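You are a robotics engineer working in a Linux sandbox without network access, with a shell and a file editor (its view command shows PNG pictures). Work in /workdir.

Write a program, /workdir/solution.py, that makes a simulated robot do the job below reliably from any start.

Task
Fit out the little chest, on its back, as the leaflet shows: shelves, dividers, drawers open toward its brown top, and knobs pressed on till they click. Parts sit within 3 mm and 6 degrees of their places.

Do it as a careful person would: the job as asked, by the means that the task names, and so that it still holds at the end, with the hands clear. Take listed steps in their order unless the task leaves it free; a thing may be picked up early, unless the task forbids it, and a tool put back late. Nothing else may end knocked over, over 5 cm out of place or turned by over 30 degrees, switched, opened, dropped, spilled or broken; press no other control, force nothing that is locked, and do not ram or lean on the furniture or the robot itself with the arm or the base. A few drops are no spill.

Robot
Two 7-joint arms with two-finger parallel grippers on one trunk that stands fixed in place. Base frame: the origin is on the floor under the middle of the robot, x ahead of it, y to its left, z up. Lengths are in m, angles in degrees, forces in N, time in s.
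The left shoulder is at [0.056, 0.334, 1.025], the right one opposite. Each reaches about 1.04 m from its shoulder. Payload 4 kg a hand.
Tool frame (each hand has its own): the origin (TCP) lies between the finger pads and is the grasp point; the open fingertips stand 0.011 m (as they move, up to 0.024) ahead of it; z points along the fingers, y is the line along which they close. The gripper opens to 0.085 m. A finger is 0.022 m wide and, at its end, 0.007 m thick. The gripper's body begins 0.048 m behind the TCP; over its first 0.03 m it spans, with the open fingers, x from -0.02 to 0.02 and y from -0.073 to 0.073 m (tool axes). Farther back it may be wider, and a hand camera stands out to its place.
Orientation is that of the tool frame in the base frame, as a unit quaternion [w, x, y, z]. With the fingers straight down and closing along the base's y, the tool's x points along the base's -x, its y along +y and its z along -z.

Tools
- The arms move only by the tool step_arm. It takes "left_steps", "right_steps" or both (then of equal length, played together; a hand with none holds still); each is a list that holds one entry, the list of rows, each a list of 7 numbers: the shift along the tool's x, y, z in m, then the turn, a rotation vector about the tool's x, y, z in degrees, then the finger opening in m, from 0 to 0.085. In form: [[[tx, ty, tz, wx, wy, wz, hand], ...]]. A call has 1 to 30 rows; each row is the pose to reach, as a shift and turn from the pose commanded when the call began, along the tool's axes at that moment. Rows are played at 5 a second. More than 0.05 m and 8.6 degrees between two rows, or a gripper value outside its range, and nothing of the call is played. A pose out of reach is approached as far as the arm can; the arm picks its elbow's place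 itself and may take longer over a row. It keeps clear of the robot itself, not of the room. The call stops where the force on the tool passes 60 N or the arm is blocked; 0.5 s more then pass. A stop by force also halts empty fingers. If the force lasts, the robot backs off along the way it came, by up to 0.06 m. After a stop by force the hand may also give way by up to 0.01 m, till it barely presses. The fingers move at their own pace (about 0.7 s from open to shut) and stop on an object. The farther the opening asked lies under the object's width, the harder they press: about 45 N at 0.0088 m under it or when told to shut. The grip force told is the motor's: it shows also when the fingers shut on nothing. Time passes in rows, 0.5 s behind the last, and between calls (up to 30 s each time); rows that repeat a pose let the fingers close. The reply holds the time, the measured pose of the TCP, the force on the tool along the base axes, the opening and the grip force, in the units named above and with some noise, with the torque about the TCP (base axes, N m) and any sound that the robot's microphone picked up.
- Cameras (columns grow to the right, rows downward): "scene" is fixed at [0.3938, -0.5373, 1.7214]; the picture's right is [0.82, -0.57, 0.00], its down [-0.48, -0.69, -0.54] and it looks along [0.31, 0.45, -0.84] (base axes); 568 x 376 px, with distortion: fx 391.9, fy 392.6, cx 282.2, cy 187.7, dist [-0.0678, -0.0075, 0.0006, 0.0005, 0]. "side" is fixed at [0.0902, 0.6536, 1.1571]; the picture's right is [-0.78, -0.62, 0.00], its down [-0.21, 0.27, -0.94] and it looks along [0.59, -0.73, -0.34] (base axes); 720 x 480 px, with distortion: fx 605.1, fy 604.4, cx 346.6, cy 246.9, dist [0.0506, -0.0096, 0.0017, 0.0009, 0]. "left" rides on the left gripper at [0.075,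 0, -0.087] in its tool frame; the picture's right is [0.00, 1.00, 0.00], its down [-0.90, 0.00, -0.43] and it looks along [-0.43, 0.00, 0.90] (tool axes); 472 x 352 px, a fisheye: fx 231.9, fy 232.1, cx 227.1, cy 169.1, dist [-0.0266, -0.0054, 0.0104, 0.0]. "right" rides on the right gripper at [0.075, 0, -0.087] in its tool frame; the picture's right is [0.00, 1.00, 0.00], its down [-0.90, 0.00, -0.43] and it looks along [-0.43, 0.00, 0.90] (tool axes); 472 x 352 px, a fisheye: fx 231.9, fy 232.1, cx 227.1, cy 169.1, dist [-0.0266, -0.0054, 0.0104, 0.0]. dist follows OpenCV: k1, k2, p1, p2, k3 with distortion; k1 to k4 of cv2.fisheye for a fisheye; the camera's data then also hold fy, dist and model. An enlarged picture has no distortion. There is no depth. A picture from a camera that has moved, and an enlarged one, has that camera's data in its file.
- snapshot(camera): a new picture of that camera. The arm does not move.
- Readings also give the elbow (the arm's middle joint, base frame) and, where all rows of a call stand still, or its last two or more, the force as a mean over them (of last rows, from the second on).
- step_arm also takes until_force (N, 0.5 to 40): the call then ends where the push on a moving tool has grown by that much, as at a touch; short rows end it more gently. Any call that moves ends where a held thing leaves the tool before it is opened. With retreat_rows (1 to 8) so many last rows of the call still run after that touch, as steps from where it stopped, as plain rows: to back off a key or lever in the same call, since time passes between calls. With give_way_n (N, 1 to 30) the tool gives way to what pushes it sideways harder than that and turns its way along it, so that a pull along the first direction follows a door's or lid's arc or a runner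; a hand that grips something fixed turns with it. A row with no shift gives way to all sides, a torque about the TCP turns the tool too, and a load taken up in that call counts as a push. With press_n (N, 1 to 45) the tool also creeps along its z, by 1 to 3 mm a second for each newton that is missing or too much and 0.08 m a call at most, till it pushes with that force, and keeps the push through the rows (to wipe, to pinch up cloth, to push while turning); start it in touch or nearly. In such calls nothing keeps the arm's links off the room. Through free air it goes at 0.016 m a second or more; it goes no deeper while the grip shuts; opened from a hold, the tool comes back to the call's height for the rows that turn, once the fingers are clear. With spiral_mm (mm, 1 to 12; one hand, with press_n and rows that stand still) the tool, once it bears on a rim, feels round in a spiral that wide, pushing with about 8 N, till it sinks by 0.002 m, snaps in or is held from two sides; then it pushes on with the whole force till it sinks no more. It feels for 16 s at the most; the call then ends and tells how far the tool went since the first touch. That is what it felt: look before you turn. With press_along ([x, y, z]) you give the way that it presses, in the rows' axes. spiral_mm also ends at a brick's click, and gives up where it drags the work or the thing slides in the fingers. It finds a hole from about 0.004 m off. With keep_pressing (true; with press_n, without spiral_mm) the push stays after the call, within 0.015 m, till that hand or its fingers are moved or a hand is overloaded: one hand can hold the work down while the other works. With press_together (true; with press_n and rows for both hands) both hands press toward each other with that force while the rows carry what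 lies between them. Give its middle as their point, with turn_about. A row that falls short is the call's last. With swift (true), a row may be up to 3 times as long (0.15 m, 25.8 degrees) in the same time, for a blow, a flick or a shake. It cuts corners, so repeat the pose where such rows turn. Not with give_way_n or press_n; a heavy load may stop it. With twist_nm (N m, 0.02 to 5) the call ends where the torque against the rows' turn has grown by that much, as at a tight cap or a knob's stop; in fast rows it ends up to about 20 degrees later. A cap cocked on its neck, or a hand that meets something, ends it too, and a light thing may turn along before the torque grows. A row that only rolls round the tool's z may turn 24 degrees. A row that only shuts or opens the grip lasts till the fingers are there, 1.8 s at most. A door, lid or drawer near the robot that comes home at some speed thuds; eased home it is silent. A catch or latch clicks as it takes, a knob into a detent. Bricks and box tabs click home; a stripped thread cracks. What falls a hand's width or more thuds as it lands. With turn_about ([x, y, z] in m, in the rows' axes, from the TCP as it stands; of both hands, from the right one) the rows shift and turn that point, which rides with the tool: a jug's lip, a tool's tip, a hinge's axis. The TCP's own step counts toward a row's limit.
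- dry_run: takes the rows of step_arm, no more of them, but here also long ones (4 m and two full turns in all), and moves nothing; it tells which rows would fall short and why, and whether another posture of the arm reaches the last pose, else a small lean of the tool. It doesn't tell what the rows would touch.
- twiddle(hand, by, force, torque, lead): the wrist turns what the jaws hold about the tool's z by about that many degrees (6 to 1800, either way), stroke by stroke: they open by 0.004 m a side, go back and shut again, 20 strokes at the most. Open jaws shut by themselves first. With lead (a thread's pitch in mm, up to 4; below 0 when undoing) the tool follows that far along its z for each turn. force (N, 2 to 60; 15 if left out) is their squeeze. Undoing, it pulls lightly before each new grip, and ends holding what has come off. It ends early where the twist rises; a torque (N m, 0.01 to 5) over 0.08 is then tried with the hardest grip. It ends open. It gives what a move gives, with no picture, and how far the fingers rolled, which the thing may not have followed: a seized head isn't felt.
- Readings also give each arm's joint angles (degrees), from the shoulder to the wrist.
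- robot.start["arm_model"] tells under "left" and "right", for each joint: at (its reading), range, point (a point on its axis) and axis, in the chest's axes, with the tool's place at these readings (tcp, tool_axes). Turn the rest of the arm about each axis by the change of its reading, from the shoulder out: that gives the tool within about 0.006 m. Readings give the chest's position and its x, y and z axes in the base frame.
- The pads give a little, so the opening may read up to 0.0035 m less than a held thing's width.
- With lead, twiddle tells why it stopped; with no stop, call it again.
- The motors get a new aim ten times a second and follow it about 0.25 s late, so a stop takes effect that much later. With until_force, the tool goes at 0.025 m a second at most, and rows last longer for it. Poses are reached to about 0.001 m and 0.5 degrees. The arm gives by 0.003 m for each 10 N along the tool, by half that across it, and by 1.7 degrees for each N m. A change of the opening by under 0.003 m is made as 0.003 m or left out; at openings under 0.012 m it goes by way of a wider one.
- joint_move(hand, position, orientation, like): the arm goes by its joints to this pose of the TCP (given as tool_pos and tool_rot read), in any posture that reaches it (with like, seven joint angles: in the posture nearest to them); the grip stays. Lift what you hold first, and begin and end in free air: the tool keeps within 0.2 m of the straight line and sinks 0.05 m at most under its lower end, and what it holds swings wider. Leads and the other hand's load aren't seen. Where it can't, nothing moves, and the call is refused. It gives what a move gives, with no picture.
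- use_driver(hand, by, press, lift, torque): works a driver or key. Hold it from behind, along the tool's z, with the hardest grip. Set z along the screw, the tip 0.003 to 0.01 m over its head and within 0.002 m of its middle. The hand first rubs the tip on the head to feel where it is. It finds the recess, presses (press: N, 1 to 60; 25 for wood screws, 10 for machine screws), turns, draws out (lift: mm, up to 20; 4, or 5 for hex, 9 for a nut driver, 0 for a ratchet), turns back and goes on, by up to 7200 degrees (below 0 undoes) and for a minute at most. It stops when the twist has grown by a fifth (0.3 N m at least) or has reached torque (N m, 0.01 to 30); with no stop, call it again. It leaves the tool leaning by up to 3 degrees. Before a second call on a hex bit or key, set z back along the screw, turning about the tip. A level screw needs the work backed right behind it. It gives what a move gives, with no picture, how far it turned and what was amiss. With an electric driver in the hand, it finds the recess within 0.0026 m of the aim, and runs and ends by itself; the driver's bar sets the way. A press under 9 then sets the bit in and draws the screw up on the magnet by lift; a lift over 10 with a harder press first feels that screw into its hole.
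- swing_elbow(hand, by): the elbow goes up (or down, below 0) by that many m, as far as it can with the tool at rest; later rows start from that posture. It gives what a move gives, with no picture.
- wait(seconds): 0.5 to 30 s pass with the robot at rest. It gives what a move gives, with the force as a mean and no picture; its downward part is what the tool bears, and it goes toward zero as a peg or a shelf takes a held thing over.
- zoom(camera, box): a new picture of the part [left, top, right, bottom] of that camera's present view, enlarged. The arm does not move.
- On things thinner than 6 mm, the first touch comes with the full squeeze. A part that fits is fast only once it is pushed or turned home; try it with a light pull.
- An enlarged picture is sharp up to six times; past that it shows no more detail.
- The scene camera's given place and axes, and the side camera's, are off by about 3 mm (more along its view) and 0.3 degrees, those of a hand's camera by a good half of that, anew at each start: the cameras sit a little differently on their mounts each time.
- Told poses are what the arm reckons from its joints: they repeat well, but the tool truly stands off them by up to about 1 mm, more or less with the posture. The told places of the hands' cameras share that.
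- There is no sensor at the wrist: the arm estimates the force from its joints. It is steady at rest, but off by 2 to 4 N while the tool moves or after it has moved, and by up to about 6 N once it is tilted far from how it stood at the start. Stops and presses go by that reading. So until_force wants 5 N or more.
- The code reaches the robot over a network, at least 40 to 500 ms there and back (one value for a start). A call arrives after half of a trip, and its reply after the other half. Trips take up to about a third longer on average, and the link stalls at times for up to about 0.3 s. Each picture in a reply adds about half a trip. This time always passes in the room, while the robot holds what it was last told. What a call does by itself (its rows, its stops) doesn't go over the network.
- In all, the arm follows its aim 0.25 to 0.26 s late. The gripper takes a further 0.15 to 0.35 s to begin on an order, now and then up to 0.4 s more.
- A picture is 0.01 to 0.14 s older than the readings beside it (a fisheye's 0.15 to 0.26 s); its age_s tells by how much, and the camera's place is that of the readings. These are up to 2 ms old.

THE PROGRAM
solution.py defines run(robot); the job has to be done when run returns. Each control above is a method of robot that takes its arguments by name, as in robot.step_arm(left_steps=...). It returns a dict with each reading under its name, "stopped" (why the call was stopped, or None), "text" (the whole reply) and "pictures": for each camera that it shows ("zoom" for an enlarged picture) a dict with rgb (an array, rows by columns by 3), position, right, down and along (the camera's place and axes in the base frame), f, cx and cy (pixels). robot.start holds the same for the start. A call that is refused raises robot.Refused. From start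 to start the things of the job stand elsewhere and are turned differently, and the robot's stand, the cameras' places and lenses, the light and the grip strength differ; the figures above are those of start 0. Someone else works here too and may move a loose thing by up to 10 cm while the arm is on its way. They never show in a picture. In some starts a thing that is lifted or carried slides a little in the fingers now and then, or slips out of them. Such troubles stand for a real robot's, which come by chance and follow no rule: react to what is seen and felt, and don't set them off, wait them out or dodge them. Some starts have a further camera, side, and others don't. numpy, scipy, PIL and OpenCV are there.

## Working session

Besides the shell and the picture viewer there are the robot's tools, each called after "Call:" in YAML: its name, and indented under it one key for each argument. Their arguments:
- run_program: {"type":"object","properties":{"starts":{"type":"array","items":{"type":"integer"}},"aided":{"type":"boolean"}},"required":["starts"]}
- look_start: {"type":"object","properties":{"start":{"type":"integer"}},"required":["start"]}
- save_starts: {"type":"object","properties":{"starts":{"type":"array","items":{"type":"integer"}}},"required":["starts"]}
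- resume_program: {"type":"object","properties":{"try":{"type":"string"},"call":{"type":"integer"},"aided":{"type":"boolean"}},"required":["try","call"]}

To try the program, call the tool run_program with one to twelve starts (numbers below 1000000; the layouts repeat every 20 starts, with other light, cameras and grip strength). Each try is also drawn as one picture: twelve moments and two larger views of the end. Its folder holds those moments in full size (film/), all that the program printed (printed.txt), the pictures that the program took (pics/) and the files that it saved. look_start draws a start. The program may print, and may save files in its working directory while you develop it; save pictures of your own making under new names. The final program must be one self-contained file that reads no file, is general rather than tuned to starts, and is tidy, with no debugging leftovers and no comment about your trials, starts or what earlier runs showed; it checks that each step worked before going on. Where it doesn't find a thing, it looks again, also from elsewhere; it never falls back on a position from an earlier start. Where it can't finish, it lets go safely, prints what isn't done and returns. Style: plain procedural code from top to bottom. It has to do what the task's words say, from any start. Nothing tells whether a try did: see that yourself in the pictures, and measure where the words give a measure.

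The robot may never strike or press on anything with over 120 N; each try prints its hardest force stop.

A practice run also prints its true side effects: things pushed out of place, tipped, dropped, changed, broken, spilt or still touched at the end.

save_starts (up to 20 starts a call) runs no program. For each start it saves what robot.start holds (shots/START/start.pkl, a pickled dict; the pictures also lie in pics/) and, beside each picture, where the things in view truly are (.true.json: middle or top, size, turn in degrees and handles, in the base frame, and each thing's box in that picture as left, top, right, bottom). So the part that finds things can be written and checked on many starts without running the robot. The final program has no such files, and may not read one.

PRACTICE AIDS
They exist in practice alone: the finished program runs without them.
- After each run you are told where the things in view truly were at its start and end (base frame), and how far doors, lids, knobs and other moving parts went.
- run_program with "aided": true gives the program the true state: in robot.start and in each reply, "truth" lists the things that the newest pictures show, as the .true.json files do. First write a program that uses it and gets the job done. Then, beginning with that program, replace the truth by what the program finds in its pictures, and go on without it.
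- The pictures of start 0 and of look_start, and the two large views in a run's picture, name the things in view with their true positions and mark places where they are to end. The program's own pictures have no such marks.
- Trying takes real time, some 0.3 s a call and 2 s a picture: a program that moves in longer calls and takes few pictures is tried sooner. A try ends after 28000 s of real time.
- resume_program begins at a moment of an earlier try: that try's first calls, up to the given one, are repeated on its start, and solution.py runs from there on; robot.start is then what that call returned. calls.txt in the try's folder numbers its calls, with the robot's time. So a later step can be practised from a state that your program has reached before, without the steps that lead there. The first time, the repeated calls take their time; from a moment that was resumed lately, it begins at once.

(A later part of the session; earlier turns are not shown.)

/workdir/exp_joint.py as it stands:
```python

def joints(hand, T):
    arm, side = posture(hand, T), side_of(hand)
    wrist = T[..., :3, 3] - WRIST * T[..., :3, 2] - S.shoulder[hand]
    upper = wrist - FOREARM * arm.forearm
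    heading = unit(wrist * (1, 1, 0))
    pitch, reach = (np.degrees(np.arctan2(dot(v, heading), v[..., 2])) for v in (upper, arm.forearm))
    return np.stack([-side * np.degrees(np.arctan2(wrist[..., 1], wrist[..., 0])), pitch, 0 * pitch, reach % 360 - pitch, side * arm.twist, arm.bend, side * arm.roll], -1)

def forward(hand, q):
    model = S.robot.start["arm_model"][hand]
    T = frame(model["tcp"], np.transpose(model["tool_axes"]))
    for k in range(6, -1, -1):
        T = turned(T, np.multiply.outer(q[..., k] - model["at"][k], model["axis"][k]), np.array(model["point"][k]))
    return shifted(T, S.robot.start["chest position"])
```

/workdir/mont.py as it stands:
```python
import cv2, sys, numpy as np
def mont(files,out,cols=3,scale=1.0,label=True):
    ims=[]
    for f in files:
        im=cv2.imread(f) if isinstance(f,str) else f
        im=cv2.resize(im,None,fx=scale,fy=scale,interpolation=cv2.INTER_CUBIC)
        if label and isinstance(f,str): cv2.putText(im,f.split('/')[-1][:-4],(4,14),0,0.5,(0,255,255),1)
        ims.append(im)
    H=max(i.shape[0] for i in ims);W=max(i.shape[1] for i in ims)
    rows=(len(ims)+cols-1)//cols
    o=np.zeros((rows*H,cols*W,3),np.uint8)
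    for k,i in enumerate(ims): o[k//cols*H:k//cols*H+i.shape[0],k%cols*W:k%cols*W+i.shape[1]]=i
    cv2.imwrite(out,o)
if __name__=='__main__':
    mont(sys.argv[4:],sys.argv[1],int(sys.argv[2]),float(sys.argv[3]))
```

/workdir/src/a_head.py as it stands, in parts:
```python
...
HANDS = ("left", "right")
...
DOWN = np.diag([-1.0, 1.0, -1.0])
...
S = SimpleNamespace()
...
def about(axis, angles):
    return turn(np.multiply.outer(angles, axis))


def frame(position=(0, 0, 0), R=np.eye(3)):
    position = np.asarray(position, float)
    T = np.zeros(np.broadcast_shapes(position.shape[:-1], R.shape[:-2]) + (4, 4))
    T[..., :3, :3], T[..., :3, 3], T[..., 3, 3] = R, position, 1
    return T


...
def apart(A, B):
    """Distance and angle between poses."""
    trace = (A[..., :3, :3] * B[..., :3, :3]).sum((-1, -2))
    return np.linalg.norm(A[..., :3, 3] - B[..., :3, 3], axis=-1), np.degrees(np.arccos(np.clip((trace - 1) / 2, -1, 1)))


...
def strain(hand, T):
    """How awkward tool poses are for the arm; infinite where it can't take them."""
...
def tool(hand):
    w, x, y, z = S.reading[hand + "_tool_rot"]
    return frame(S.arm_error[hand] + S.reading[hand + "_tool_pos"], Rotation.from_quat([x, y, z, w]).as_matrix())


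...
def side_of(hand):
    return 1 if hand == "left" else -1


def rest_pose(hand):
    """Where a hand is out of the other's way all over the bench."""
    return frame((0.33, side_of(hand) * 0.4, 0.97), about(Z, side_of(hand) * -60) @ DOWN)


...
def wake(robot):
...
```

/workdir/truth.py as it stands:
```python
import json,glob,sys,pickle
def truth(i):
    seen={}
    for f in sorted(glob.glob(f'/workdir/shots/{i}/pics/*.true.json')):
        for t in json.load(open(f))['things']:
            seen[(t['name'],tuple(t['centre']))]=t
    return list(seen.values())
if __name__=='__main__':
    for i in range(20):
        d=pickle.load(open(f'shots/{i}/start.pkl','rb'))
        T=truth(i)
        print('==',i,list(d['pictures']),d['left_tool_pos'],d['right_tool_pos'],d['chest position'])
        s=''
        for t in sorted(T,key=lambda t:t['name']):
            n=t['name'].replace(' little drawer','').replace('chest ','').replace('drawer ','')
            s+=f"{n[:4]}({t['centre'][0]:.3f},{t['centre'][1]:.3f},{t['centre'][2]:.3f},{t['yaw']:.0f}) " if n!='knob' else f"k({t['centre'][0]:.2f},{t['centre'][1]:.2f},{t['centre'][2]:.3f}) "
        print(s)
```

```bash
cd /workdir && sed -i 's/side \* arm.twist, arm.bend, side \* arm.roll/-side * arm.twist, arm.bend, -side * arm.roll/' exp_joint.py && cat src/a_head.py exp_joint.py > solution.py && cat >> solution.py <<'E'

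def jm(hand, T):
    q = joints(hand, T); q0 = np.array(S.reading[hand + "_joint angles"]); t0 = S.reading["time"]
    x, y, z, w = Rotation.from_matrix(T[:3, :3]).as_quat()
    try:
        S.reading = S.robot.joint_move(hand=hand, position=T[:3, 3].tolist(), orientation=[w, x, y, z], like=q.tolist())
    except S.robot.Refused as e:
        print("REFUSED", e); return
    r = S.reading
    extra = [l for l in r["text"].split("\n") if not l.startswith(("left_", "right_", "time", "chest", "left joints", "right joints", "stops so"))]
    print(hand[0], "t %.1f dt %.1f" % (r["time"], r["time"] - t0), "maxdq %.0f" % np.abs(q - q0).max(), "q-like", np.round(r[hand + "_joint angles"] - q, 1), "err", np.round((tool(hand)[:3, 3] - T[:3, 3]) * 1000, 1), "%.1f" % apart(tool(hand), T)[1], extra)
    S.aim[hand] = T

def run(robot):
    np.set_printoptions(suppress=True, linewidth=200)
    wake(robot)
    print(robot.start["left_joint angles"], robot.start["right_joint angles"])
    for h in HANDS: jm(h, rest_pose(h))
    for h in HANDS:
        s = side_of(h)
        for p, yaw, tilt in (((0.6, 0.2, 0.93), 0, 0), ((0.6, 0.2, 0.93), 90, 0), ((0.6, 0.21, 0.93), 90, 0), ((0.65, 0.0, 0.92), -100, 10), ((0.65, 0.35, 0.92), 120, -20), ((0.8, 0.2, 0.95), 0, -30), ((0.45, 0.1, 0.9), 30, 0)):
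            T = frame(np.multiply(p, (1, s, 1)), about(Y, -abs(tilt)) @ about(Z, s * (yaw + 180)) @ DOWN)
            if np.isfinite(strain(h, T)):
                jm(h, T)
                S.reading = robot.step_arm(**{h + "_steps": [[[0, 0, 0, 0, 0, 0, 0.085]] * 2]})
                print("    then", np.round((tool(h)[:3, 3] - T[:3, 3]) * 1000, 1), "%.1f" % apart(tool(h), T)[1])
            else: print("skip", p, np.round(joints(h, T)))
        jm(h, rest_pose(h))
E
python3 -c "import ast;ast.parse(open('/workdir/solution.py').read())"
```

```text
(no output)
```

Call:
run_program:
  starts: [25,24]

```text
start 25: the program ran to its end; ended at 124 s after 32 calls; force stops 0; side effects: none; picture: runs/009_start25/film.png
truly, at the start (base frame, m): chest shelf middle [0.715, 0.295, 0.794], turned -90.0 degrees; chest shelf middle [0.765, 0.295, 0.794], turned -90.0 degrees; chest divider middle [0.64, 0.285, 0.797], turned -90.0 degrees; chest divider middle [0.64, 0.24, 0.797], turned -90.0 degrees; chest divider middle [0.64, 0.195, 0.797], turned -90.0 degrees; red little drawer middle [0.695, -0.212, 0.803], turned 12.0 degrees; yellow little drawer middle [0.521, 0.446, 0.803], turned -173.0 degrees; blue little drawer middle [0.489, -0.335, 0.803], turned 0.0 degrees; green little drawer middle [0.586, -0.438, 0.781], turned 5.0 degrees; pink little drawer middle [0.57, -0.135, 0.803], turned -90.0 degrees; purple little drawer middle [0.762, 0.049, 0.803], turned -89.0 degrees; drawer knob middle [0.517, -0.258, 0.778], turned 48.0 degrees; drawer knob middle [0.666, -0.326, 0.778], turned 177.0 degrees; drawer knob middle [0.726, 0.177, 0.778], turned 69.0 degrees; drawer knob middle [0.648, 0.321, 0.778], turned -140.0 degrees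; drawer knob middle [0.59, 0.192, 0.778], turned 60.0 degrees
truly, at the end (base frame, m): chest shelf middle [0.715, 0.295, 0.794], turned -90.0 degrees; chest shelf middle [0.765, 0.295, 0.794], turned -90.0 degrees; chest divider middle [0.64, 0.285, 0.797], turned -90.0 degrees; chest divider middle [0.64, 0.24, 0.797], turned -90.0 degrees; chest divider middle [0.64, 0.195, 0.797], turned -90.0 degrees; red little drawer middle [0.695, -0.212, 0.803], turned 12.0 degrees; yellow little drawer middle [0.521, 0.446, 0.803], turned -173.0 degrees; blue little drawer middle [0.489, -0.335, 0.803], turned 0.0 degrees; green little drawer middle [0.586, -0.438, 0.781], turned 5.0 degrees; pink little drawer middle [0.57, -0.135, 0.803], turned -90.0 degrees; purple little drawer middle [0.762, 0.049, 0.803], turned -89.0 degrees; drawer knob middle [0.517, -0.258, 0.778], turned 48.0 degrees; drawer knob middle [0.666, -0.326, 0.778], turned 177.0 degrees; drawer knob middle [0.726, 0.177, 0.778], turned 69.0 degrees; drawer knob middle [0.648, 0.321, 0.778], turned -140.0 degrees; drawer knob middle [0.59, 0.192, 0.778], turned 60.0 degrees
[122.8, -27.0, 76.3, 90.9, 26.3, 95.3, 134.5] [36.7, 16.3, -6.9, 87.4, 2.0, 76.4, 136.1]
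l t 12.8 dt 12.8 maxdq 239 q-like [ 0.6  0.5 -0.4 -0.5  0.4  0.1 -1. ] err [0.1 0.1 0.3] 0.3 []
r t 25.6 dt 12.8 maxdq 242 q-like [11.4  0.4 12.8 -0.2 -0.5  0.1  1.9] err [-0.1  0.4 -0.1] 0.3 []
l t 31.0 dt 5.4 maxdq 92 q-like [ 0.2  0.6  0.4 -1.2 -0.3  0.5  0.4] err [ 0.  -0.2  0.5] 0.3 []
    then [-0.1  0.   0.4] 0.2
l t 37.3 dt 5.3 maxdq 90 q-like [ 1.3  0.6  2.2 -1.1 -1.3  0.4  0.9] err [0.2 0.  0.1] 0.3 []
    then [0.2 0.1 0.1] 0.3
l t 39.1 dt 0.9 maxdq 2 q-like [ 1.4  0.6  2.3 -0.9 -1.4  0.2  0.9] err [-0.1  0.3 -0.5] 0.3 []
    then [ 0.   0.1 -0.4] 0.3
l t 49.3 dt 9.3 maxdq 168 q-like [ 0.4  0.9  1.3 -2.  -1.   1.1  0.7] err [-0.2  0.  -0.2] 0.1 []
    then [-0.2  0.1  0.3] 0.1
l t 60.3 dt 10.0 maxdq 184 q-like [ 0.3  0.6  0.1 -1.1  0.1  0.7 -0. ] err [0.2 0.  0.3] 0.3 []
    then [ 0.1 -0.1 -0.1] 0.3
l t 67.0 dt 5.7 maxdq 99 q-like [ 0.3  0.9  0.3 -1.8 -0.4  1.1 -0.1] err [ 0.1 -0.5 -0.4] 0.3 []
    then [ 0.1 -0.4 -0.2] 0.3
l t 70.9 dt 2.9 maxdq 43 q-like [ 1.6  0.5  2.3 -1.1 -1.2  0.5  1.3] err [0.2 0.3 0.3] 0.1 []
    then [0.5 0.3 0. ] 0.1
l t 74.9 dt 3.0 maxdq 47 q-like [ 3.7  0.4  3.6 -0.4 -0.4  0.2  0.3] err [-0.3 -0.1  0.3] 0.4 []
r t 80.3 dt 5.4 maxdq 90 q-like [-1.1  0.5 -1.  -0.7  0.7  0.4 -0.1] err [ 0.2  0.  -0.3] 0.3 []
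    then [ 0.1 -0.2 -0.1] 0.3
r t 86.5 dt 5.3 maxdq 90 q-like [ 0.7  0.1  2.5 -0.2 -1.8 -0.1  1.9] err [ 0.1  0.1 -0.2] 0.3 []
    then [ 0.1  0.  -0.3] 0.3
r t 88.3 dt 0.8 maxdq 2 q-like [ 0.7  0.1  2.6 -0.3 -1.8  0.   2. ] err [ 0.  -0.3  0.6] 0.2 []
    then [ 0.  -0.1  0.6] 0.3
r t 98.5 dt 9.2 maxdq 167 q-like [-1.3  0.  -1.4  0.1  0.9 -0.2 -0. ] err [ 0.1 -0.3 -0.3] 0.3 []
    then [ 0.1 -0.3 -0.2] 0.4
r t 109.4 dt 9.9 maxdq 184 q-like [-0.7  0.5  0.1 -0.8 -0.8  0.4  1.4] err [ 0.1 -0.6 -0.2] 0.1 []
    then [ 0.1 -0.6 -0.3] 0.1
r t 116.1 dt 5.7 maxdq 98 q-like [-1.3  0.4 -1.3 -0.8  0.7  0.4 -0. ] err [0.5 0.1 0.4] 0.4 []
    then [0.4 0.1 0.4] 0.4
r t 120.0 dt 2.9 maxdq 43 q-like [-0.5 -0.1  0.6  0.2 -0.4 -0.3  1.6] err [ 0.  -0.1  0. ] 0.4 []
    then [ 0.  -0.1  0. ] 0.4
r t 124.0 dt 3.0 maxdq 47 q-like [ 4.4  0.4  5.7 -0.4 -0.4  0.1  1.3] err [-0.1  0.3  0.6] 0.3 []

start 24: the program ran to its end; ended at 132 s after 32 calls; force stops 0; side effects: none; picture: runs/009_start24/film.png
truly, at the start (base frame, m): chest shelf middle [0.765, 0.245, 0.794], turned -90.0 degrees; chest shelf middle [0.815, 0.245, 0.794], turned -90.0 degrees; chest divider middle [0.69, 0.235, 0.797], turned -90.0 degrees; chest divider middle [0.69, 0.19, 0.797], turned -90.0 degrees; chest divider middle [0.69, 0.145, 0.797], turned -90.0 degrees; red little drawer middle [0.711, -0.462, 0.794], turned -103.0 degrees; yellow little drawer middle [0.748, 0.373, 0.803], turned -148.0 degrees; blue little drawer middle [0.715, -0.17, 0.803], turned 0.0 degrees; green little drawer middle [0.793, -0.292, 0.803], turned -46.0 degrees; pink little drawer middle [0.62, -0.185, 0.803], turned -90.0 degrees; purple little drawer middle [0.866, -0.146, 0.802], turned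 180.0 degrees; drawer knob middle [0.75, -0.377, 0.778], turned -30.0 degrees; drawer knob middle [0.619, -0.391, 0.778], turned 151.0 degrees; drawer knob middle [0.682, 0.373, 0.778], turned -165.0 degrees; drawer knob middle [0.63, 0.296, 0.778], turned -167.0 degrees; drawer knob middle [0.529, 0.272, 0.778], turned 12.0 degrees
truly, at the end (base frame, m): chest shelf middle [0.765, 0.245, 0.794], turned -90.0 degrees; chest shelf middle [0.815, 0.245, 0.794], turned -90.0 degrees; chest divider middle [0.69, 0.235, 0.797], turned -90.0 degrees; chest divider middle [0.69, 0.19, 0.797], turned -90.0 degrees; chest divider middle [0.69, 0.145, 0.797], turned -90.0 degrees; red little drawer middle [0.711, -0.462, 0.794], turned -103.0 degrees; yellow little drawer middle [0.748, 0.373, 0.803], turned -148.0 degrees; blue little drawer middle [0.715, -0.17, 0.803], turned 0.0 degrees; green little drawer middle [0.793, -0.292, 0.803], turned -46.0 degrees; pink little drawer middle [0.62, -0.185, 0.803], turned -90.0 degrees; purple little drawer middle [0.866, -0.146, 0.802], turned 180.0 degrees; drawer knob middle [0.75, -0.377, 0.778], turned -30.0 degrees; drawer knob middle [0.619, -0.391, 0.778], turned 151.0 degrees; drawer knob middle [0.682, 0.373, 0.778], turned -165.0 degrees; drawer knob middle [0.63, 0.296, 0.778], turned -167.0 degrees; drawer knob middle [0.529, 0.272, 0.778], turned 12.0 degrees
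[-41.8, 41.0, -79.0, 79.8, 40.1, 90.7, 146.7] [15.7, 20.7, -23.1, 71.0, 7.9, 89.8, 142.6]
l t 13.5 dt 13.5 maxdq 253 q-like [-6.9 -0.  -5.9  0.2  0.3 -0.1  0.8] err [ 0.4  0.2 -0.4] 0.1 []
r t 26.9 dt 13.4 maxdq 249 q-like [ 6.8  0.3  8.3 -0.2 -0.3 -0.   1.5] err [ 0.3  0.3 -0.5] 0.2 []
l t 32.5 dt 5.6 maxdq 92 q-like [-1.2 -0.5 -1.6  0.9  1.3 -0.2 -0.5] err [-0.4 -0.5  0. ] 0.3 []
    then [-0.5 -0.2  0.3] 0.3
l t 39.2 dt 5.5 maxdq 89 q-like [ 0.2 -0.7  1.3  1.3 -0.8 -0.7  1. ] err [0.2 0.2 0.1] 0.2 []
    then [ 0.1 -0.1  0.4] 0.2
l t 41.4 dt 1.0 maxdq 1 q-like [ 0.3 -0.6  1.4  1.3 -0.9 -0.7  1. ] err [ 0.  -0.9 -0.3] 0.2 []
    then [ 0.1 -0.8 -0.2] 0.2
l t 52.1 dt 9.4 maxdq 169 q-like [-0.8 -0.9 -1.   2.   0.6 -1.3 -0.2] err [-0.1 -0.4 -0.6] 0.3 []
    then [-0.1 -0.3 -0.3] 0.3
l t 63.4 dt 10.1 maxdq 184 q-like [-0.2 -0.4  0.6  0.7 -0.6 -0.3  1.4] err [-0.1 -0.4  0.2] 0.4 []
    then [ 0.  -0.4  0. ] 0.4
l t 70.6 dt 6.0 maxdq 98 q-like [-0.7 -0.7 -0.6  1.3  0.4 -0.7  0.1] err [-0.1  0.1  0.4] 0.1 []
    then [-0.1  0.1  0.6] 0.1
l t 74.9 dt 3.1 maxdq 43 q-like [ 0.4 -0.7  0.9  1.3 -0.2 -0.8  0.7] err [-0.3 -0.5 -0.4] 0.4 []
    then [ 0.  -0.4 -0.6] 0.2
l t 79.3 dt 3.1 maxdq 46 q-like [ 4.5 -0.7  6.   0.7 -0.3 -0.1  1.8] err [-0.8  0.   0.5] 0.3 []
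r t 84.9 dt 5.6 maxdq 91 q-like [-0.7  0.2  0.1 -0.3 -0.1  0.4  0.6] err [-0.1 -0.3  0. ] 0.3 []
    then [ 0.  -0.2  0.2] 0.4
r t 91.6 dt 5.5 maxdq 90 q-like [ 0.6 -0.   2.4 -0.  -1.7  0.1  2. ] err [0.3 0.  0.3] 0.1 []
    then [ 0.4 -0.1  0.2] 0.1
r t 93.8 dt 1.0 maxdq 2 q-like [ 0.6 -0.   2.5  0.1 -1.7 -0.2  2.1] err [ 0.  -0.4  0. ] 0.1 []
    then [-0.1 -0.4  0. ] 0.1
r t 104.5 dt 9.5 maxdq 167 q-like [-1.5 -0.1 -2.   0.5  1.5 -0.3 -0.4] err [ 0.1 -0.5  0. ] 0.2 []
    then [ 0.  -0.4  0. ] 0.2
r t 115.8 dt 10.2 maxdq 183 q-like [-0.3 -0.   0.7  0.1 -1.3 -0.4  1.9] err [-0.5  0.   0. ] 0.4 []
    then [-0.3  0.  -0.1] 0.3
r t 122.9 dt 5.9 maxdq 97 q-like [-0.6  0.   0.   0.3 -0.1 -0.7  0.5] err [-0.2  0.3 -0.7] 0.3 []
    then [-0.2  0.1 -0.5] 0.3
r t 127.2 dt 3.2 maxdq 43 q-like [ 0.6 -0.4  1.7  0.4 -0.7 -0.2  1.4] err [-0.5  0.2  0.5] 0.4 []
    then [-0.3  0.1  0.2] 0.3
r t 131.5 dt 3.2 maxdq 47 q-like [ 4.6  0.3  6.2 -0.4 -0.4  0.2  1.8] err [-0.3 -0.3  0.1] 0.2 []
```

```bash
cd /workdir && grep -E "^\[(25[5-9]|2[6-9][0-9]|3[0-9][0-9]) " runs/008_start26/log.txt | grep -v "    \. [lr] " | cut -c1-230 | head -70
```

```text
[257  410.7 c 68.1]    . view 91 right f458
[257  410.7 c 68.2]    chest right backing 0.91 (0.03 -0.06 -0.48 | -0.02 0.01 0.02)
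[257  410.7 c 68.3]    best divider [0.66 0.64 0.75 0.85 0.85 0.84 0.67 0.65 0.67]
[257  410.7 c 68.3] lean -0.2 found 1.0
[259  413.3 c 68.4]    . view 92 right f609
[259  413.3 c 69.1] inspect pink None [(0.33, 0.17), (0.28, 0.16), (0.33, 0.19), (0.3, 0.13), (0.52, -0.01), (0.6, 0.03)]
[261  415.8 c 69.2]    . view 93 right f294
[261  415.8 c 69.7] inspect pink None [(0.36, -0.09), (0.52, -0.05), (0.57, -0.08), (0.33, -0.11), (0.32, -0.08), (0.5, -0.09)]
[261  415.8 c 69.7] JOB pink False
[263  420.1 c 69.8]    . view 94 left f228
[265  422.6 c 69.9]    . view 95 left f229
[267  424.8 c 70.1]    . view 96 right f200
[269  427.3 c 70.2]    . view 97 right f207
[271  432.4 c 72.0]    . view 98 left f226
[273  435.6 c 72.1]    . view 99 left f242
[275  438.4 c 72.2]    . view 100 right f216
[277  441.4 c 72.3]    . view 101 right f208
[279  446.1 c 74.2]    . view 102 left f242
[281  448.3 c 74.3]    . view 103 left f218
[283  451.5 c 74.4]    . view 104 right f215
[285  453.9 c 74.5]    . view 105 right f198
[287  458.6 c 77.1]    . view 106 right f614
[287  458.6 c 77.8] inspect pink None [(0.26, 0.16), (0.34, 0.16), (0.39, 0.12), (0.46, 0.16), (0.36, 0.16), (0.3, 0.12)]
[289  461.2 c 77.9]    . view 107 right f299
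[289  461.2 c 78.6] inspect pink [ 520.5 -187.   798.8] [  0.4  -0.1 -90. ] [(0.79, 0.63), (0.6, 0.47), (0.66, 0.59), (0.59, 0.27), (0.57, 0.21), (0.58, 0.13)]
[291  463.9 c 78.7]    . view 108 right f615
[291  463.9 c 79.3] inspect pink None [(0.43, 0.18), (0.25, 0.15), (0.33, 0.16), (0.22, 0.04), (0.32, 0.12), (0.47, 0.15)]
[291  463.9 c 79.3] JOB pink False
[293  466.8 c 79.4]    . view 109 left f232
[295  470.2 c 79.6]    . view 110 left f226
[297  472.8 c 79.7]    . view 111 right f200
[299  475.2 c 79.8]    . view 112 right f224
[301  480.3 c 81.7]    . view 113 left f244
[303  483.3 c 81.9]    . view 114 left f240
[305  486.7 c 82.0]    . view 115 right f208
[307  489.9 c 82.1]    . view 116 right f216
[309  493.4 c 83.6]    . view 117 left f218
[311  495.6 c 83.7]    . view 118 left f230
[313  498.1 c 83.8]    . view 119 right f198
[315  500.6 c 83.9]    . view 120 right f208
[317  505.7 c 85.7]    . view 121 left f226
[319  508.9 c 85.9]    . view 122 left f244
[321  511.7 c 86.0]    . view 123 right f216
[323  514.7 c 86.1]    . view 124 right f208
```

```bash
cd /workdir && cat src/b_vision.py
```

```text
# ---------------------------------------------------------------- how things look

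# Middle hue, spread of hue, least and most saturation.
HUES = {"red": (2, 11, 0.3, 1), "yellow": (50, 12, 0.62, 1), "green": (122, 22, 0.32, 1), "blue": (222, 18, 0.17, 1),
        "purple": (274, 22, 0.17, 1), "pink": (333, 17, 0.14, 1), "wood": (33, 17, 0.26, 0.68)}
BEVEL = 0.0005


def line(start, end, first, second, radius=0.0, crease=True):
    """Samples of an edge between faces with the normals given: point, direction, normals, rounding, whether it is a crease."""
    start, end = np.array(start, float), np.array(end, float)
    length = np.linalg.norm(end - start)
    share = np.linspace(0.0012 / length, 1 - 0.0012 / length, max(int(length / 0.0022), 2))[:, None]
    return [np.r_[point, (end - start) / length, first, second, radius, crease] for point in start + share * (end - start)]


def box_edges(low, high):
    edges, middle, half = [], (low + high) / 2, (high - low) / 2
    for k in range(3):
        along, a, b = np.roll(np.eye(3), -k, 0)
        for first, second in ((a, b), (a, -b), (-a, b), (-a, -b)):
            edges += line(middle + (first + second - along) * half, middle + (first + second + along) * half, first, second, BEVEL)
    return edges


def drum_edges(radius, low, high, ends, bevel=0.0002):
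    """The outline of an upright cylinder, with the rims of the ends named."""
    edges = []
    for R in about(Z, np.arange(0, 360, 90)):
        corner = R @ (X + Y) * radius
        edges += line(corner + low * Z, corner + high * Z, R @ X, R @ Y, radius, False)
    for R in about(Z, np.linspace(0, 360, int(12 + 3000 * radius), endpoint=False)):
        edges += [np.r_[R @ X * radius + (high if end > 0 else low) * Z, R @ Y, R @ X, end * Z, bevel, True] for end in ends]
    return edges


def box_faces(low, high, colour, spacing=0.007, weight=1.0):
    """Samples of a box's faces: point, normal and area, with the colour's name."""
    low, high = np.array(low, float), np.array(high, float)
    counts = np.ceil((high - low) / spacing).astype(int)
    middles = [a + (b - a) * (np.arange(n) + 0.5) / n for a, b, n in zip(low, high, counts)]
    faces = []
    for k in range(3):
        for side, level in ((-1, low[k]), (1, high[k])):
            points = grid(*[[level] if i == k else middles[i] for i in range(3)])
            area = np.prod(np.delete(high - low, k)) / len(points) * weight
            faces += [(np.r_[point, side * np.eye(3)[k], area], colour) for point in points]
    return faces


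def shape(edges, faces, boxes):
    """A thing's looks, with the samples shuffled so that any part of them is spread all over it."""
    order = np.random.default_rng(0).permutation
    edges, faces = order(np.array(edges)), [faces[i] for i in order(len(faces))]
    patches = np.array([face for face, _ in faces])
    names, colours = np.unique([colour for _, colour in faces], return_inverse=True)
    return SimpleNamespace(edge=edges[:, :3], along=edges[:, 3:6], first=edges[:, 6:9], second=edges[:, 9:12],
                           radius=edges[:, 12:13], crease=edges[:, 13] > 0, face=patches[:, :3], normal=patches[:, 3:6],
                           area=patches[:, 6] / patches[:, 6].sum(), names=names, colour=colours, boxes=boxes)


def chest_shape():
    edges, faces = [], []
    rows = [-INNER[0]] + [x + side * GROOVE for x, _ in sorted(SHELF_PLACES) for side in (-1, 1)] + [INNER[0]]
    edges += line((-OUTER[0], -OUTER[1], 0), (-OUTER[0], OUTER[1], 0), Z, -X)
    for side in (-1, 1):
        edges += line((side * INNER[0], -INNER[1], 0), (side * INNER[0], INNER[1], 0), Z, -side * X)
        edges += line((-OUTER[0], side * OUTER[1], 0), (OUTER[0], side * OUTER[1], 0), Z, side * Y)
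        for k, (a, b) in enumerate(zip(rows, rows[1:])):
            y = side * (GROOVE_END if k % 2 else INNER[1])
            edges += line((a, y, 0), (b, y, 0), Z, -side * Y)
        for k, x in enumerate(rows[1:-1]):
            edges += line((x, side * INNER[1], 0), (x, side * GROOVE_END, 0), Z, -X if k % 2 else X)
        for x, y in DIVIDER_PLACES:
            edges += line((x - 0.021, y + side * GROOVE, -DEPTH), (x + 0.021, y + side * GROOVE, -DEPTH), Z, -side * Y)
        faces += box_faces((side * 0.076 - 0.004, -0.09, -0.01), (side * 0.076 + 0.004, 0.09, 0), "white", 0.01)
        faces += box_faces((-0.07, side * 0.0865 - 0.004, -0.01), (0.07, side * 0.0865 + 0.004, 0), "white", 0.01)
    faces += box_faces((0.083, -0.095, -0.01), (0.087, 0.095, 0.002), "wood", 0.01, 4)
    return shape(edges, [face for face in faces if face[0][5] > 0], [])


def board_shape(half, standing=True, sunk=0.0):
    """A board, of which a rack hides so much; one that stands is lit on top and shaded on its sides."""
    low = sunk * Z - half
    faces = box_faces(low, half, "shaded" if standing else "wood", 0.008)
    if standing:
        faces = [face for face in faces if face[0][5] == 0] + [face for face in box_faces(low, half, "lit", 0.003, 5) if face[0][5] > 0]
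    return shape(box_edges(low, half), faces, [(np.eye(4), half)])


def drawer_shape(half, colour):
    w, d, h = half
    joint = h - PLATE
    edges = box_edges(-half, half) + drum_edges(PEG_RADIUS, h, h + PEG_HEIGHT, (1,), 0.0012)
    for side in (-1, 1):
        edges += line((-w, side * d, joint), (w, side * d, joint), side * Y, side * Y)
        edges += line((side * w, -d, joint), (side * w, d, joint), side * X, side * X)
        edges += line((side * (w - WALL), d, WALL - h), (side * (w - WALL), d, joint), Y, Y)
    edges += line((WALL - w, d, WALL - h), (w - WALL, d, WALL - h), Y, Y)
    faces = [face for face in box_faces((-w, -d, joint), half, colour, 0.006, 2.5) if face[0][5] >= 0]
    faces += [face for face in box_faces(-half, (w, d, joint), "wood", 0.01) if face[0][5] <= 0]
    return shape(edges, faces, [(np.eye(4), half)])


def knob_shape():
    top = KNOB[2] / 2
    neck = top - HEAD_HEIGHT
    edges = drum_edges(HEAD_RADIUS, neck, top - DOME, (-1, 1)) + drum_edges(STEM_RADIUS, -top, neck, (-1,))
    boxes = [box((-0.96 * radius, -0.26 * radius, low), (0.96 * radius, 0.26 * radius, high), frame(R=R))
             for radius, low, high in ((HEAD_RADIUS, neck, top - DOME), (STEM_RADIUS, -top, neck))
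             for R in about(Z, np.arange(0, 180, 30))]
    return shape(edges, box_faces((-0.0055, -0.0055, -0.008), (0.0055, 0.0055, 0.007), "white", 0.004), boxes)


# ---------------------------------------------------------------- reading pictures

def camera(view):
    return view.fix @ shifted(view.told, S.arm_error[view.hand]) @ S.mount_error[view.hand]


def hand_boxes(view):
    return hand_at(view.fix @ shifted(view.told, S.arm_error[view.hand]) @ inverse(S.mount[view.hand]), view.opening)


def unhidden(view):
    """1 for the pixels that the hand and the room's things leave free, 0 for the others."""
    if "free" not in view.maps:
        rows, columns = view.rgb.shape[:2]
        pixels = grid(np.arange(2, rows, 4), np.arange(2, columns, 4))[:, ::-1]
        T = camera(view)
        rays = np.c_[(pixels - view.centre) / view.f, np.ones(len(pixels))] @ T[:3, :3].T
        ends = T[:3, 3] + rays * ((T[2, 3] - NOMINAL_RIM) / np.maximum(-rays[:, 2], 0.05))[:, None]
        covered = hidden(T[:3, 3], T[:3, 3] + 0.2 * rays, hand_boxes(view), 0.001)
        if S.bench is not None:
            covered |= hidden(T[:3, 3], ends, room_boxes())
        view.maps["free"] = cv2.resize(np.float32(~covered).reshape(-1, len(range(2, columns, 4))), (columns, rows))
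    return view.maps["free"]


def paint(view, colour):
    """1 for the pixels of a colour, -1 for others, 0 where glare or the hand hides it."""
    if colour not in view.maps:
        rgb = cv2.GaussianBlur(np.float32(view.rgb) / 255, (0, 0), 0.8)
        hue, saturation, value = cv2.split(cv2.cvtColor(rgb, cv2.COLOR_RGB2HSV))
        greenish = (rgb[..., 1] - (rgb[..., 0] + rgb[..., 2]) / 2) / (value + 0.01)
        white = (saturation < 0.21) & (greenish < 0.05) & (value > 0.3)
        if colour == "white":
            found = np.where(white, 1, -1)
        elif colour in ("lit", "shaded"):
            wood = np.float32(paint(view, "wood") > 0)
            around = [cv2.GaussianBlur(image, (0, 0), 0.05 * view.f) + 1e-6 for image in (wood * value, wood)]
            light = np.tanh(7 * (value * around[1] / around[0] - 1))
            found = np.where(wood > 0, light if colour == "lit" else -light, -1)
        else:
            middle, spread, least, most = HUES[colour]
            match = (np.abs((hue - middle + 180) % 360 - 180) < spread) & (saturation > least) & (saturation <= most)
            found = np.where(match & (value > 0.06), 1, np.where(white & (colour != "wood"), 0.4, -1))
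        view.maps[colour] = np.float32(found) * unhidden(view)
    return view.maps[colour]


def shades(view):
    """The picture without its finest grain."""
    if "shades" not in view.maps:
        view.maps["shades"] = cv2.GaussianBlur(np.float32(view.rgb), (0, 0), 0.7)
    return view.maps["shades"]


def ridges(view, blur):
    """The edges of the picture as vectors of twice their angle, spread over so many pixels."""
    level = int(np.clip(np.round(2 * np.log2(max(blur, 1))), 0, 8))
    if level not in view.maps:
        across, down = (cv2.Sobel(np.log(shades(view) + 40), -1, k, 1 - k, scale=0.125) for k in (1, 0))
        xx, yy, xy = (across * across).mean(2), (down * down).mean(2), (across * down).mean(2)
        power = xx + yy
        scale = unhidden(view) / (cv2.dilate(power, np.ones((3, 3))) + 0.02 ** 2)
        sigma = 2 ** (level / 2)
        spread = cv2.GaussianBlur(np.dstack([(xx - yy) * scale, 2 * xy * scale]), (0, 0), sigma)
        view.maps[level] = np.tanh(spread * (0.5 + sigma))
    return view.maps[level]


def pixel_index(view, local):
    """Rows and columns of points given in the camera's frame, and whether they lie in the picture."""
    pixels = np.rint(local[..., :2] / np.maximum(local[..., 2:], 0.01) * view.f + view.centre).astype(int)
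    inside = np.clip(pixels, 0, np.array(view.rgb.shape[1::-1]) - 1)
    return inside[..., 1], inside[..., 0], (inside == pixels).all(-1)


def likeness(looks, poses, views, blur, most=300):
    """How well a thing at each of the poses agrees with the pictures' colours and edges."""
    total, count = np.zeros((2, len(poses)))
    creases = np.flatnonzero(looks.crease)[:most]
    edge, along, first, second = (a[creases] for a in (looks.edge, looks.along, looks.first, looks.second))
    face, normal, area, colour = (a[:most] for a in (looks.face, looks.normal, looks.area, looks.colour))
    for view in views:
        row, column, inside = pixel_index(view, carry(inverse(camera(view)), poses[:, :3, 3]))
        if len(views) > 1 and not inside.any():
            continue
        count += inside * unhidden(view)[row, column]
        paints = np.array([paint(view, name) for name in looks.names])
        distance = np.linalg.norm(poses[:, :3, 3].mean(0) - camera(view)[:3, 3])
        directions = ridges(view, blur * view.f / distance)
        for start in range(0, len(poses), 500):
            T = inverse(camera(view)) @ poses[start:start + 500]
            eye = inverse(T)[:, :3, 3]
            local, way = carry(T, edge), along @ np.swapaxes(T[:, :3, :3], 1, 2)
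            du, dv = (way[..., k] - local[..., k] / np.maximum(local[..., 2], 0.01) * way[..., 2] for k in (0, 1))
            row, column, inside = pixel_index(view, local)
            seen = inside & ((eye @ first.T > dot(edge, first)) | (eye @ second.T > dot(edge, second)))
            found, length = directions[row, column], np.hypot(du, dv) + 1e-6
            sharp = (found[..., 0] * (dv * dv - du * du) - found[..., 1] * 2 * du * dv) / length ** 2
            row, column, inside = pixel_index(view, carry(T, face))
            facing = np.maximum(eye @ normal.T - dot(face, normal), 0) / np.linalg.norm(eye, axis=1)[:, None]
            total[start:start + 500] += (2 * (seen * np.minimum(length, 1) * (sharp - 0.1)).mean(1)
                                         + 2 * (inside * facing * paints[colour, row, column]) @ area / area.sum())
    return total / np.maximum(count, min(len(views), 2))


def edges_seen(looks, pose, view, reach, blockers):
    """For each visible sample of a thing's edges: its place, the way across it, how far off the picture has it, and a weight."""
    T = camera(view)
    eye = carry(inverse(pose), T[None, :3, 3])[0]
    sight = unit(eye - looks.edge + looks.radius * (looks.first + looks.second))
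    a, b = dot(sight, looks.first)[:, None], dot(sight, looks.second)[:, None]
    bulge = np.where(a * b < 0, unit(np.abs(b) * looks.first + np.abs(a) * looks.second), unit(looks.first + looks.second))
    own = looks.edge + looks.radius * (bulge - looks.first - looks.second)
    seen = (np.maximum(a, b)[:, 0] > 0.04) & (looks.crease | (a * b < 0)[:, 0])
    seen &= ~hidden(eye, own + 0.0006 * bulge + 0.001 * sight, looks.boxes)
    points, along = carry(pose, own[seen]), looks.along[seen] @ pose[:3, :3].T
    local = carry(inverse(T), points)
    pixels = local[:, :2] / np.maximum(local[:, 2:], 0.01) * view.f + view.centre
    across = np.cross(along, unit(points - T[:3, 3]))
    seen = ((pixels > 3) & (pixels < np.array(view.rgb.shape[1::-1]) - 4)).all(1) & (np.linalg.norm(across, axis=1) > 0.25)
    seen &= ~hidden(T[:3, 3], points, hand_boxes(view) + blockers, 0.0005)
    points, pixels, depth, across = points[seen], pixels[seen], local[seen, 2], unit(across[seen])
    if not len(points):
        return SimpleNamespace(points=points, across=across, offset=depth, weight=depth, pixel=depth, bloom=depth, pixels=pixels)
    slope = (across @ T[:3, :3])[:, :2]
    pixel = depth / view.f * np.linalg.norm(slope, axis=1)
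    normal = unit(slope)
    span = max(reach / np.median(pixel), 1.5)
    steps = np.arange(-np.ceil(span) - 1, np.ceil(span) + 1.1, 0.5)
    profile = 0
    for aside in (-2, -1, 0, 1, 2):
        probe = np.float32((pixels + aside * normal[:, ::-1] * (1, -1))[:, None] + steps[:, None] * normal[:, None])
        profile = profile + cv2.remap(shades(view), probe[..., 0], probe[..., 1], cv2.INTER_CUBIC, borderMode=cv2.BORDER_REPLICATE) / 5
    rise = np.sqrt(((profile[:, 2:] - profile[:, :-2]) ** 2).mean(2))
    before, here, after = rise[:, :-2], rise[:, 1:-1], rise[:, 2:]
    offsets = steps[2:-2] + 0.25 * np.clip((before - after) / np.minimum(before - 2 * here + after, -1e-9), -1, 1)
    contrast = here / (profile[:, 2:-2].mean(2) + 40)
    contrast *= (here >= before) & (here > after) & (contrast > 0.009)
    rows, best = np.arange(len(points)), (contrast / (contrast + 0.05) * np.exp(-0.7 * (offsets / span) ** 2)).argmax(1)
    burnt = np.clip((profile - 235) / 18, 0, 1).mean(2)
    bloom = burnt[rows, np.maximum(best - 3, 0)] - burnt[rows, np.minimum(best + 7, len(steps) - 1)]
    contrast = contrast[rows, best]
    return SimpleNamespace(points=points, across=across, offset=offsets[rows, best] * pixel, pixel=pixel, bloom=bloom * pixel,
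                           weight=contrast ** 2 / (contrast ** 2 + 0.018 ** 2), pixels=pixels)


def levers(found, T):
    """How a small shift and turn along the axes of the frame T move the edges across themselves."""
    across = found.across @ T[:3, :3]
    return np.c_[across, np.radians(np.cross(carry(inverse(T), found.points), across))]


def nudge(step):
    return frame(step[..., :3], turn(step[..., 3:]))


def difference(A, B):
    """The shift and turn from A to B along the axes of A."""
    T = inverse(A) @ B
    return np.concatenate([T[..., :3, 3], turn_of(T[..., :3, :3])], -1)


def gathered(found, *names):
    return [np.concatenate([getattr(f, name) for f in found]) for name in names]


def solve(lever, found, prior, spread, reach):
    """The step that puts the edges where the pictures have them; stray edges count little."""
    offset, weight, pixel, bloom = gathered(found, "offset", "weight", "pixel", "bloom")
    lever, prior, spread = np.c_[lever, bloom], np.r_[prior, 0.3], np.r_[spread, 0.3]
    noise = np.hypot(0.0003, 0.8 * pixel)
    step = np.zeros(len(spread))
    for width in reach * np.array([2, 1, 0.7, 0.5, 0.4]):
        trust = weight / noise ** 2 / (1 + ((offset - lever @ step) / np.maximum(width, 0.5 * noise)) ** 2)
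        step = np.linalg.solve((lever.T * trust) @ lever + np.diag(spread ** -2.0), (lever.T * trust) @ offset + prior / spread ** 2)
    log_solve(step, offset - lever @ step, weight, pixel)  #DBG
    return step[:-1]


def support(found):
    """The share of the edges in sight that the pictures bear out."""
    offset, weight, pixel, bloom = gathered(found, "offset", "weight", "pixel", "bloom")
    return (weight * np.exp(-((offset - 0.4 * bloom) / np.hypot(0.0005, pixel)) ** 2)).sum() / (len(offset) + 5)


def fit(looks, pose, views, spread, blockers=(), expected=None, reaches=(0.002, 0.0012, 0.0008, 0.0006)):
    """A thing's pose from its edges, held near the expected one by the spread, and the edges' support."""
    expected = pose if expected is None else expected
    for reach in reaches:
        found = [edges_seen(looks, pose, view, reach, list(blockers)) for view in views]
        lever = np.concatenate([levers(f, pose) for f in found])
        pose = pose @ nudge(solve(lever, found, difference(pose, expected), np.array(spread), reach))
    return pose, support([edges_seen(looks, pose, view, reaches[-1], list(blockers)) for view in views])


def home_in(looks, pose, views, spread, rounds=(0.003, 0.002, 0.0013, 0.001)):
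    """The likeliest pose near a given one, by ever closer samples."""
    random = np.random.default_rng(1)
    middle, width = np.zeros(6), np.array(spread, float)
    for blur in rounds:
        steps = np.r_[[middle], middle + random.normal(size=(160, 6)) * width]
        merit = likeness(looks, pose @ nudge(steps), views, blur, 160) - 0.004 * ((steps / spread) ** 2).sum(1)
        best = steps[np.argsort(-merit)[:10]]
        middle, width = best[:5].mean(0), 0.6 * best.std(0) + 0.25 * width
    return pose @ nudge(middle)


def distinct(poses, merit, count, distance=0.008, angle=25):
    """The best few of the poses that differ from each other."""
    kept = []
    poses = poses[np.argsort(-merit)]
    while len(poses) and len(kept) < count:
        kept.append(poses[0])
        far, turned_by = apart(poses, poses[0])
        poses = poses[(far > distance) | (turned_by > angle)]
    return kept


def sift(looks, poses, views, count, blur, allowed=None):
    """The few likeliest of very many poses, among those that are allowed."""
    for most, kept in ((25, 3000), (80, 400)):
        if len(poses) > kept:
            poses = poses[np.argsort(-likeness(looks, poses, views, blur, most))[:kept]]
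        if allowed:
            poses = poses[allowed(poses)]
    return distinct(poses, likeness(looks, poses, views, blur), count) if len(poses) else []


def coloured(points, views, colour):
    """In how many of the pictures each point has the colour."""
    count = np.zeros(points.shape[:-1])
    for view in views:
        row, column, inside = pixel_index(view, carry(inverse(camera(view)), points))
        count += inside & (paint(view, colour)[row, column] > 0.5)
    return count
```

```bash
cd /workdir && python3 dev.py 008_start26 92 93 106 107 96 97
```

```text
(no output)
```

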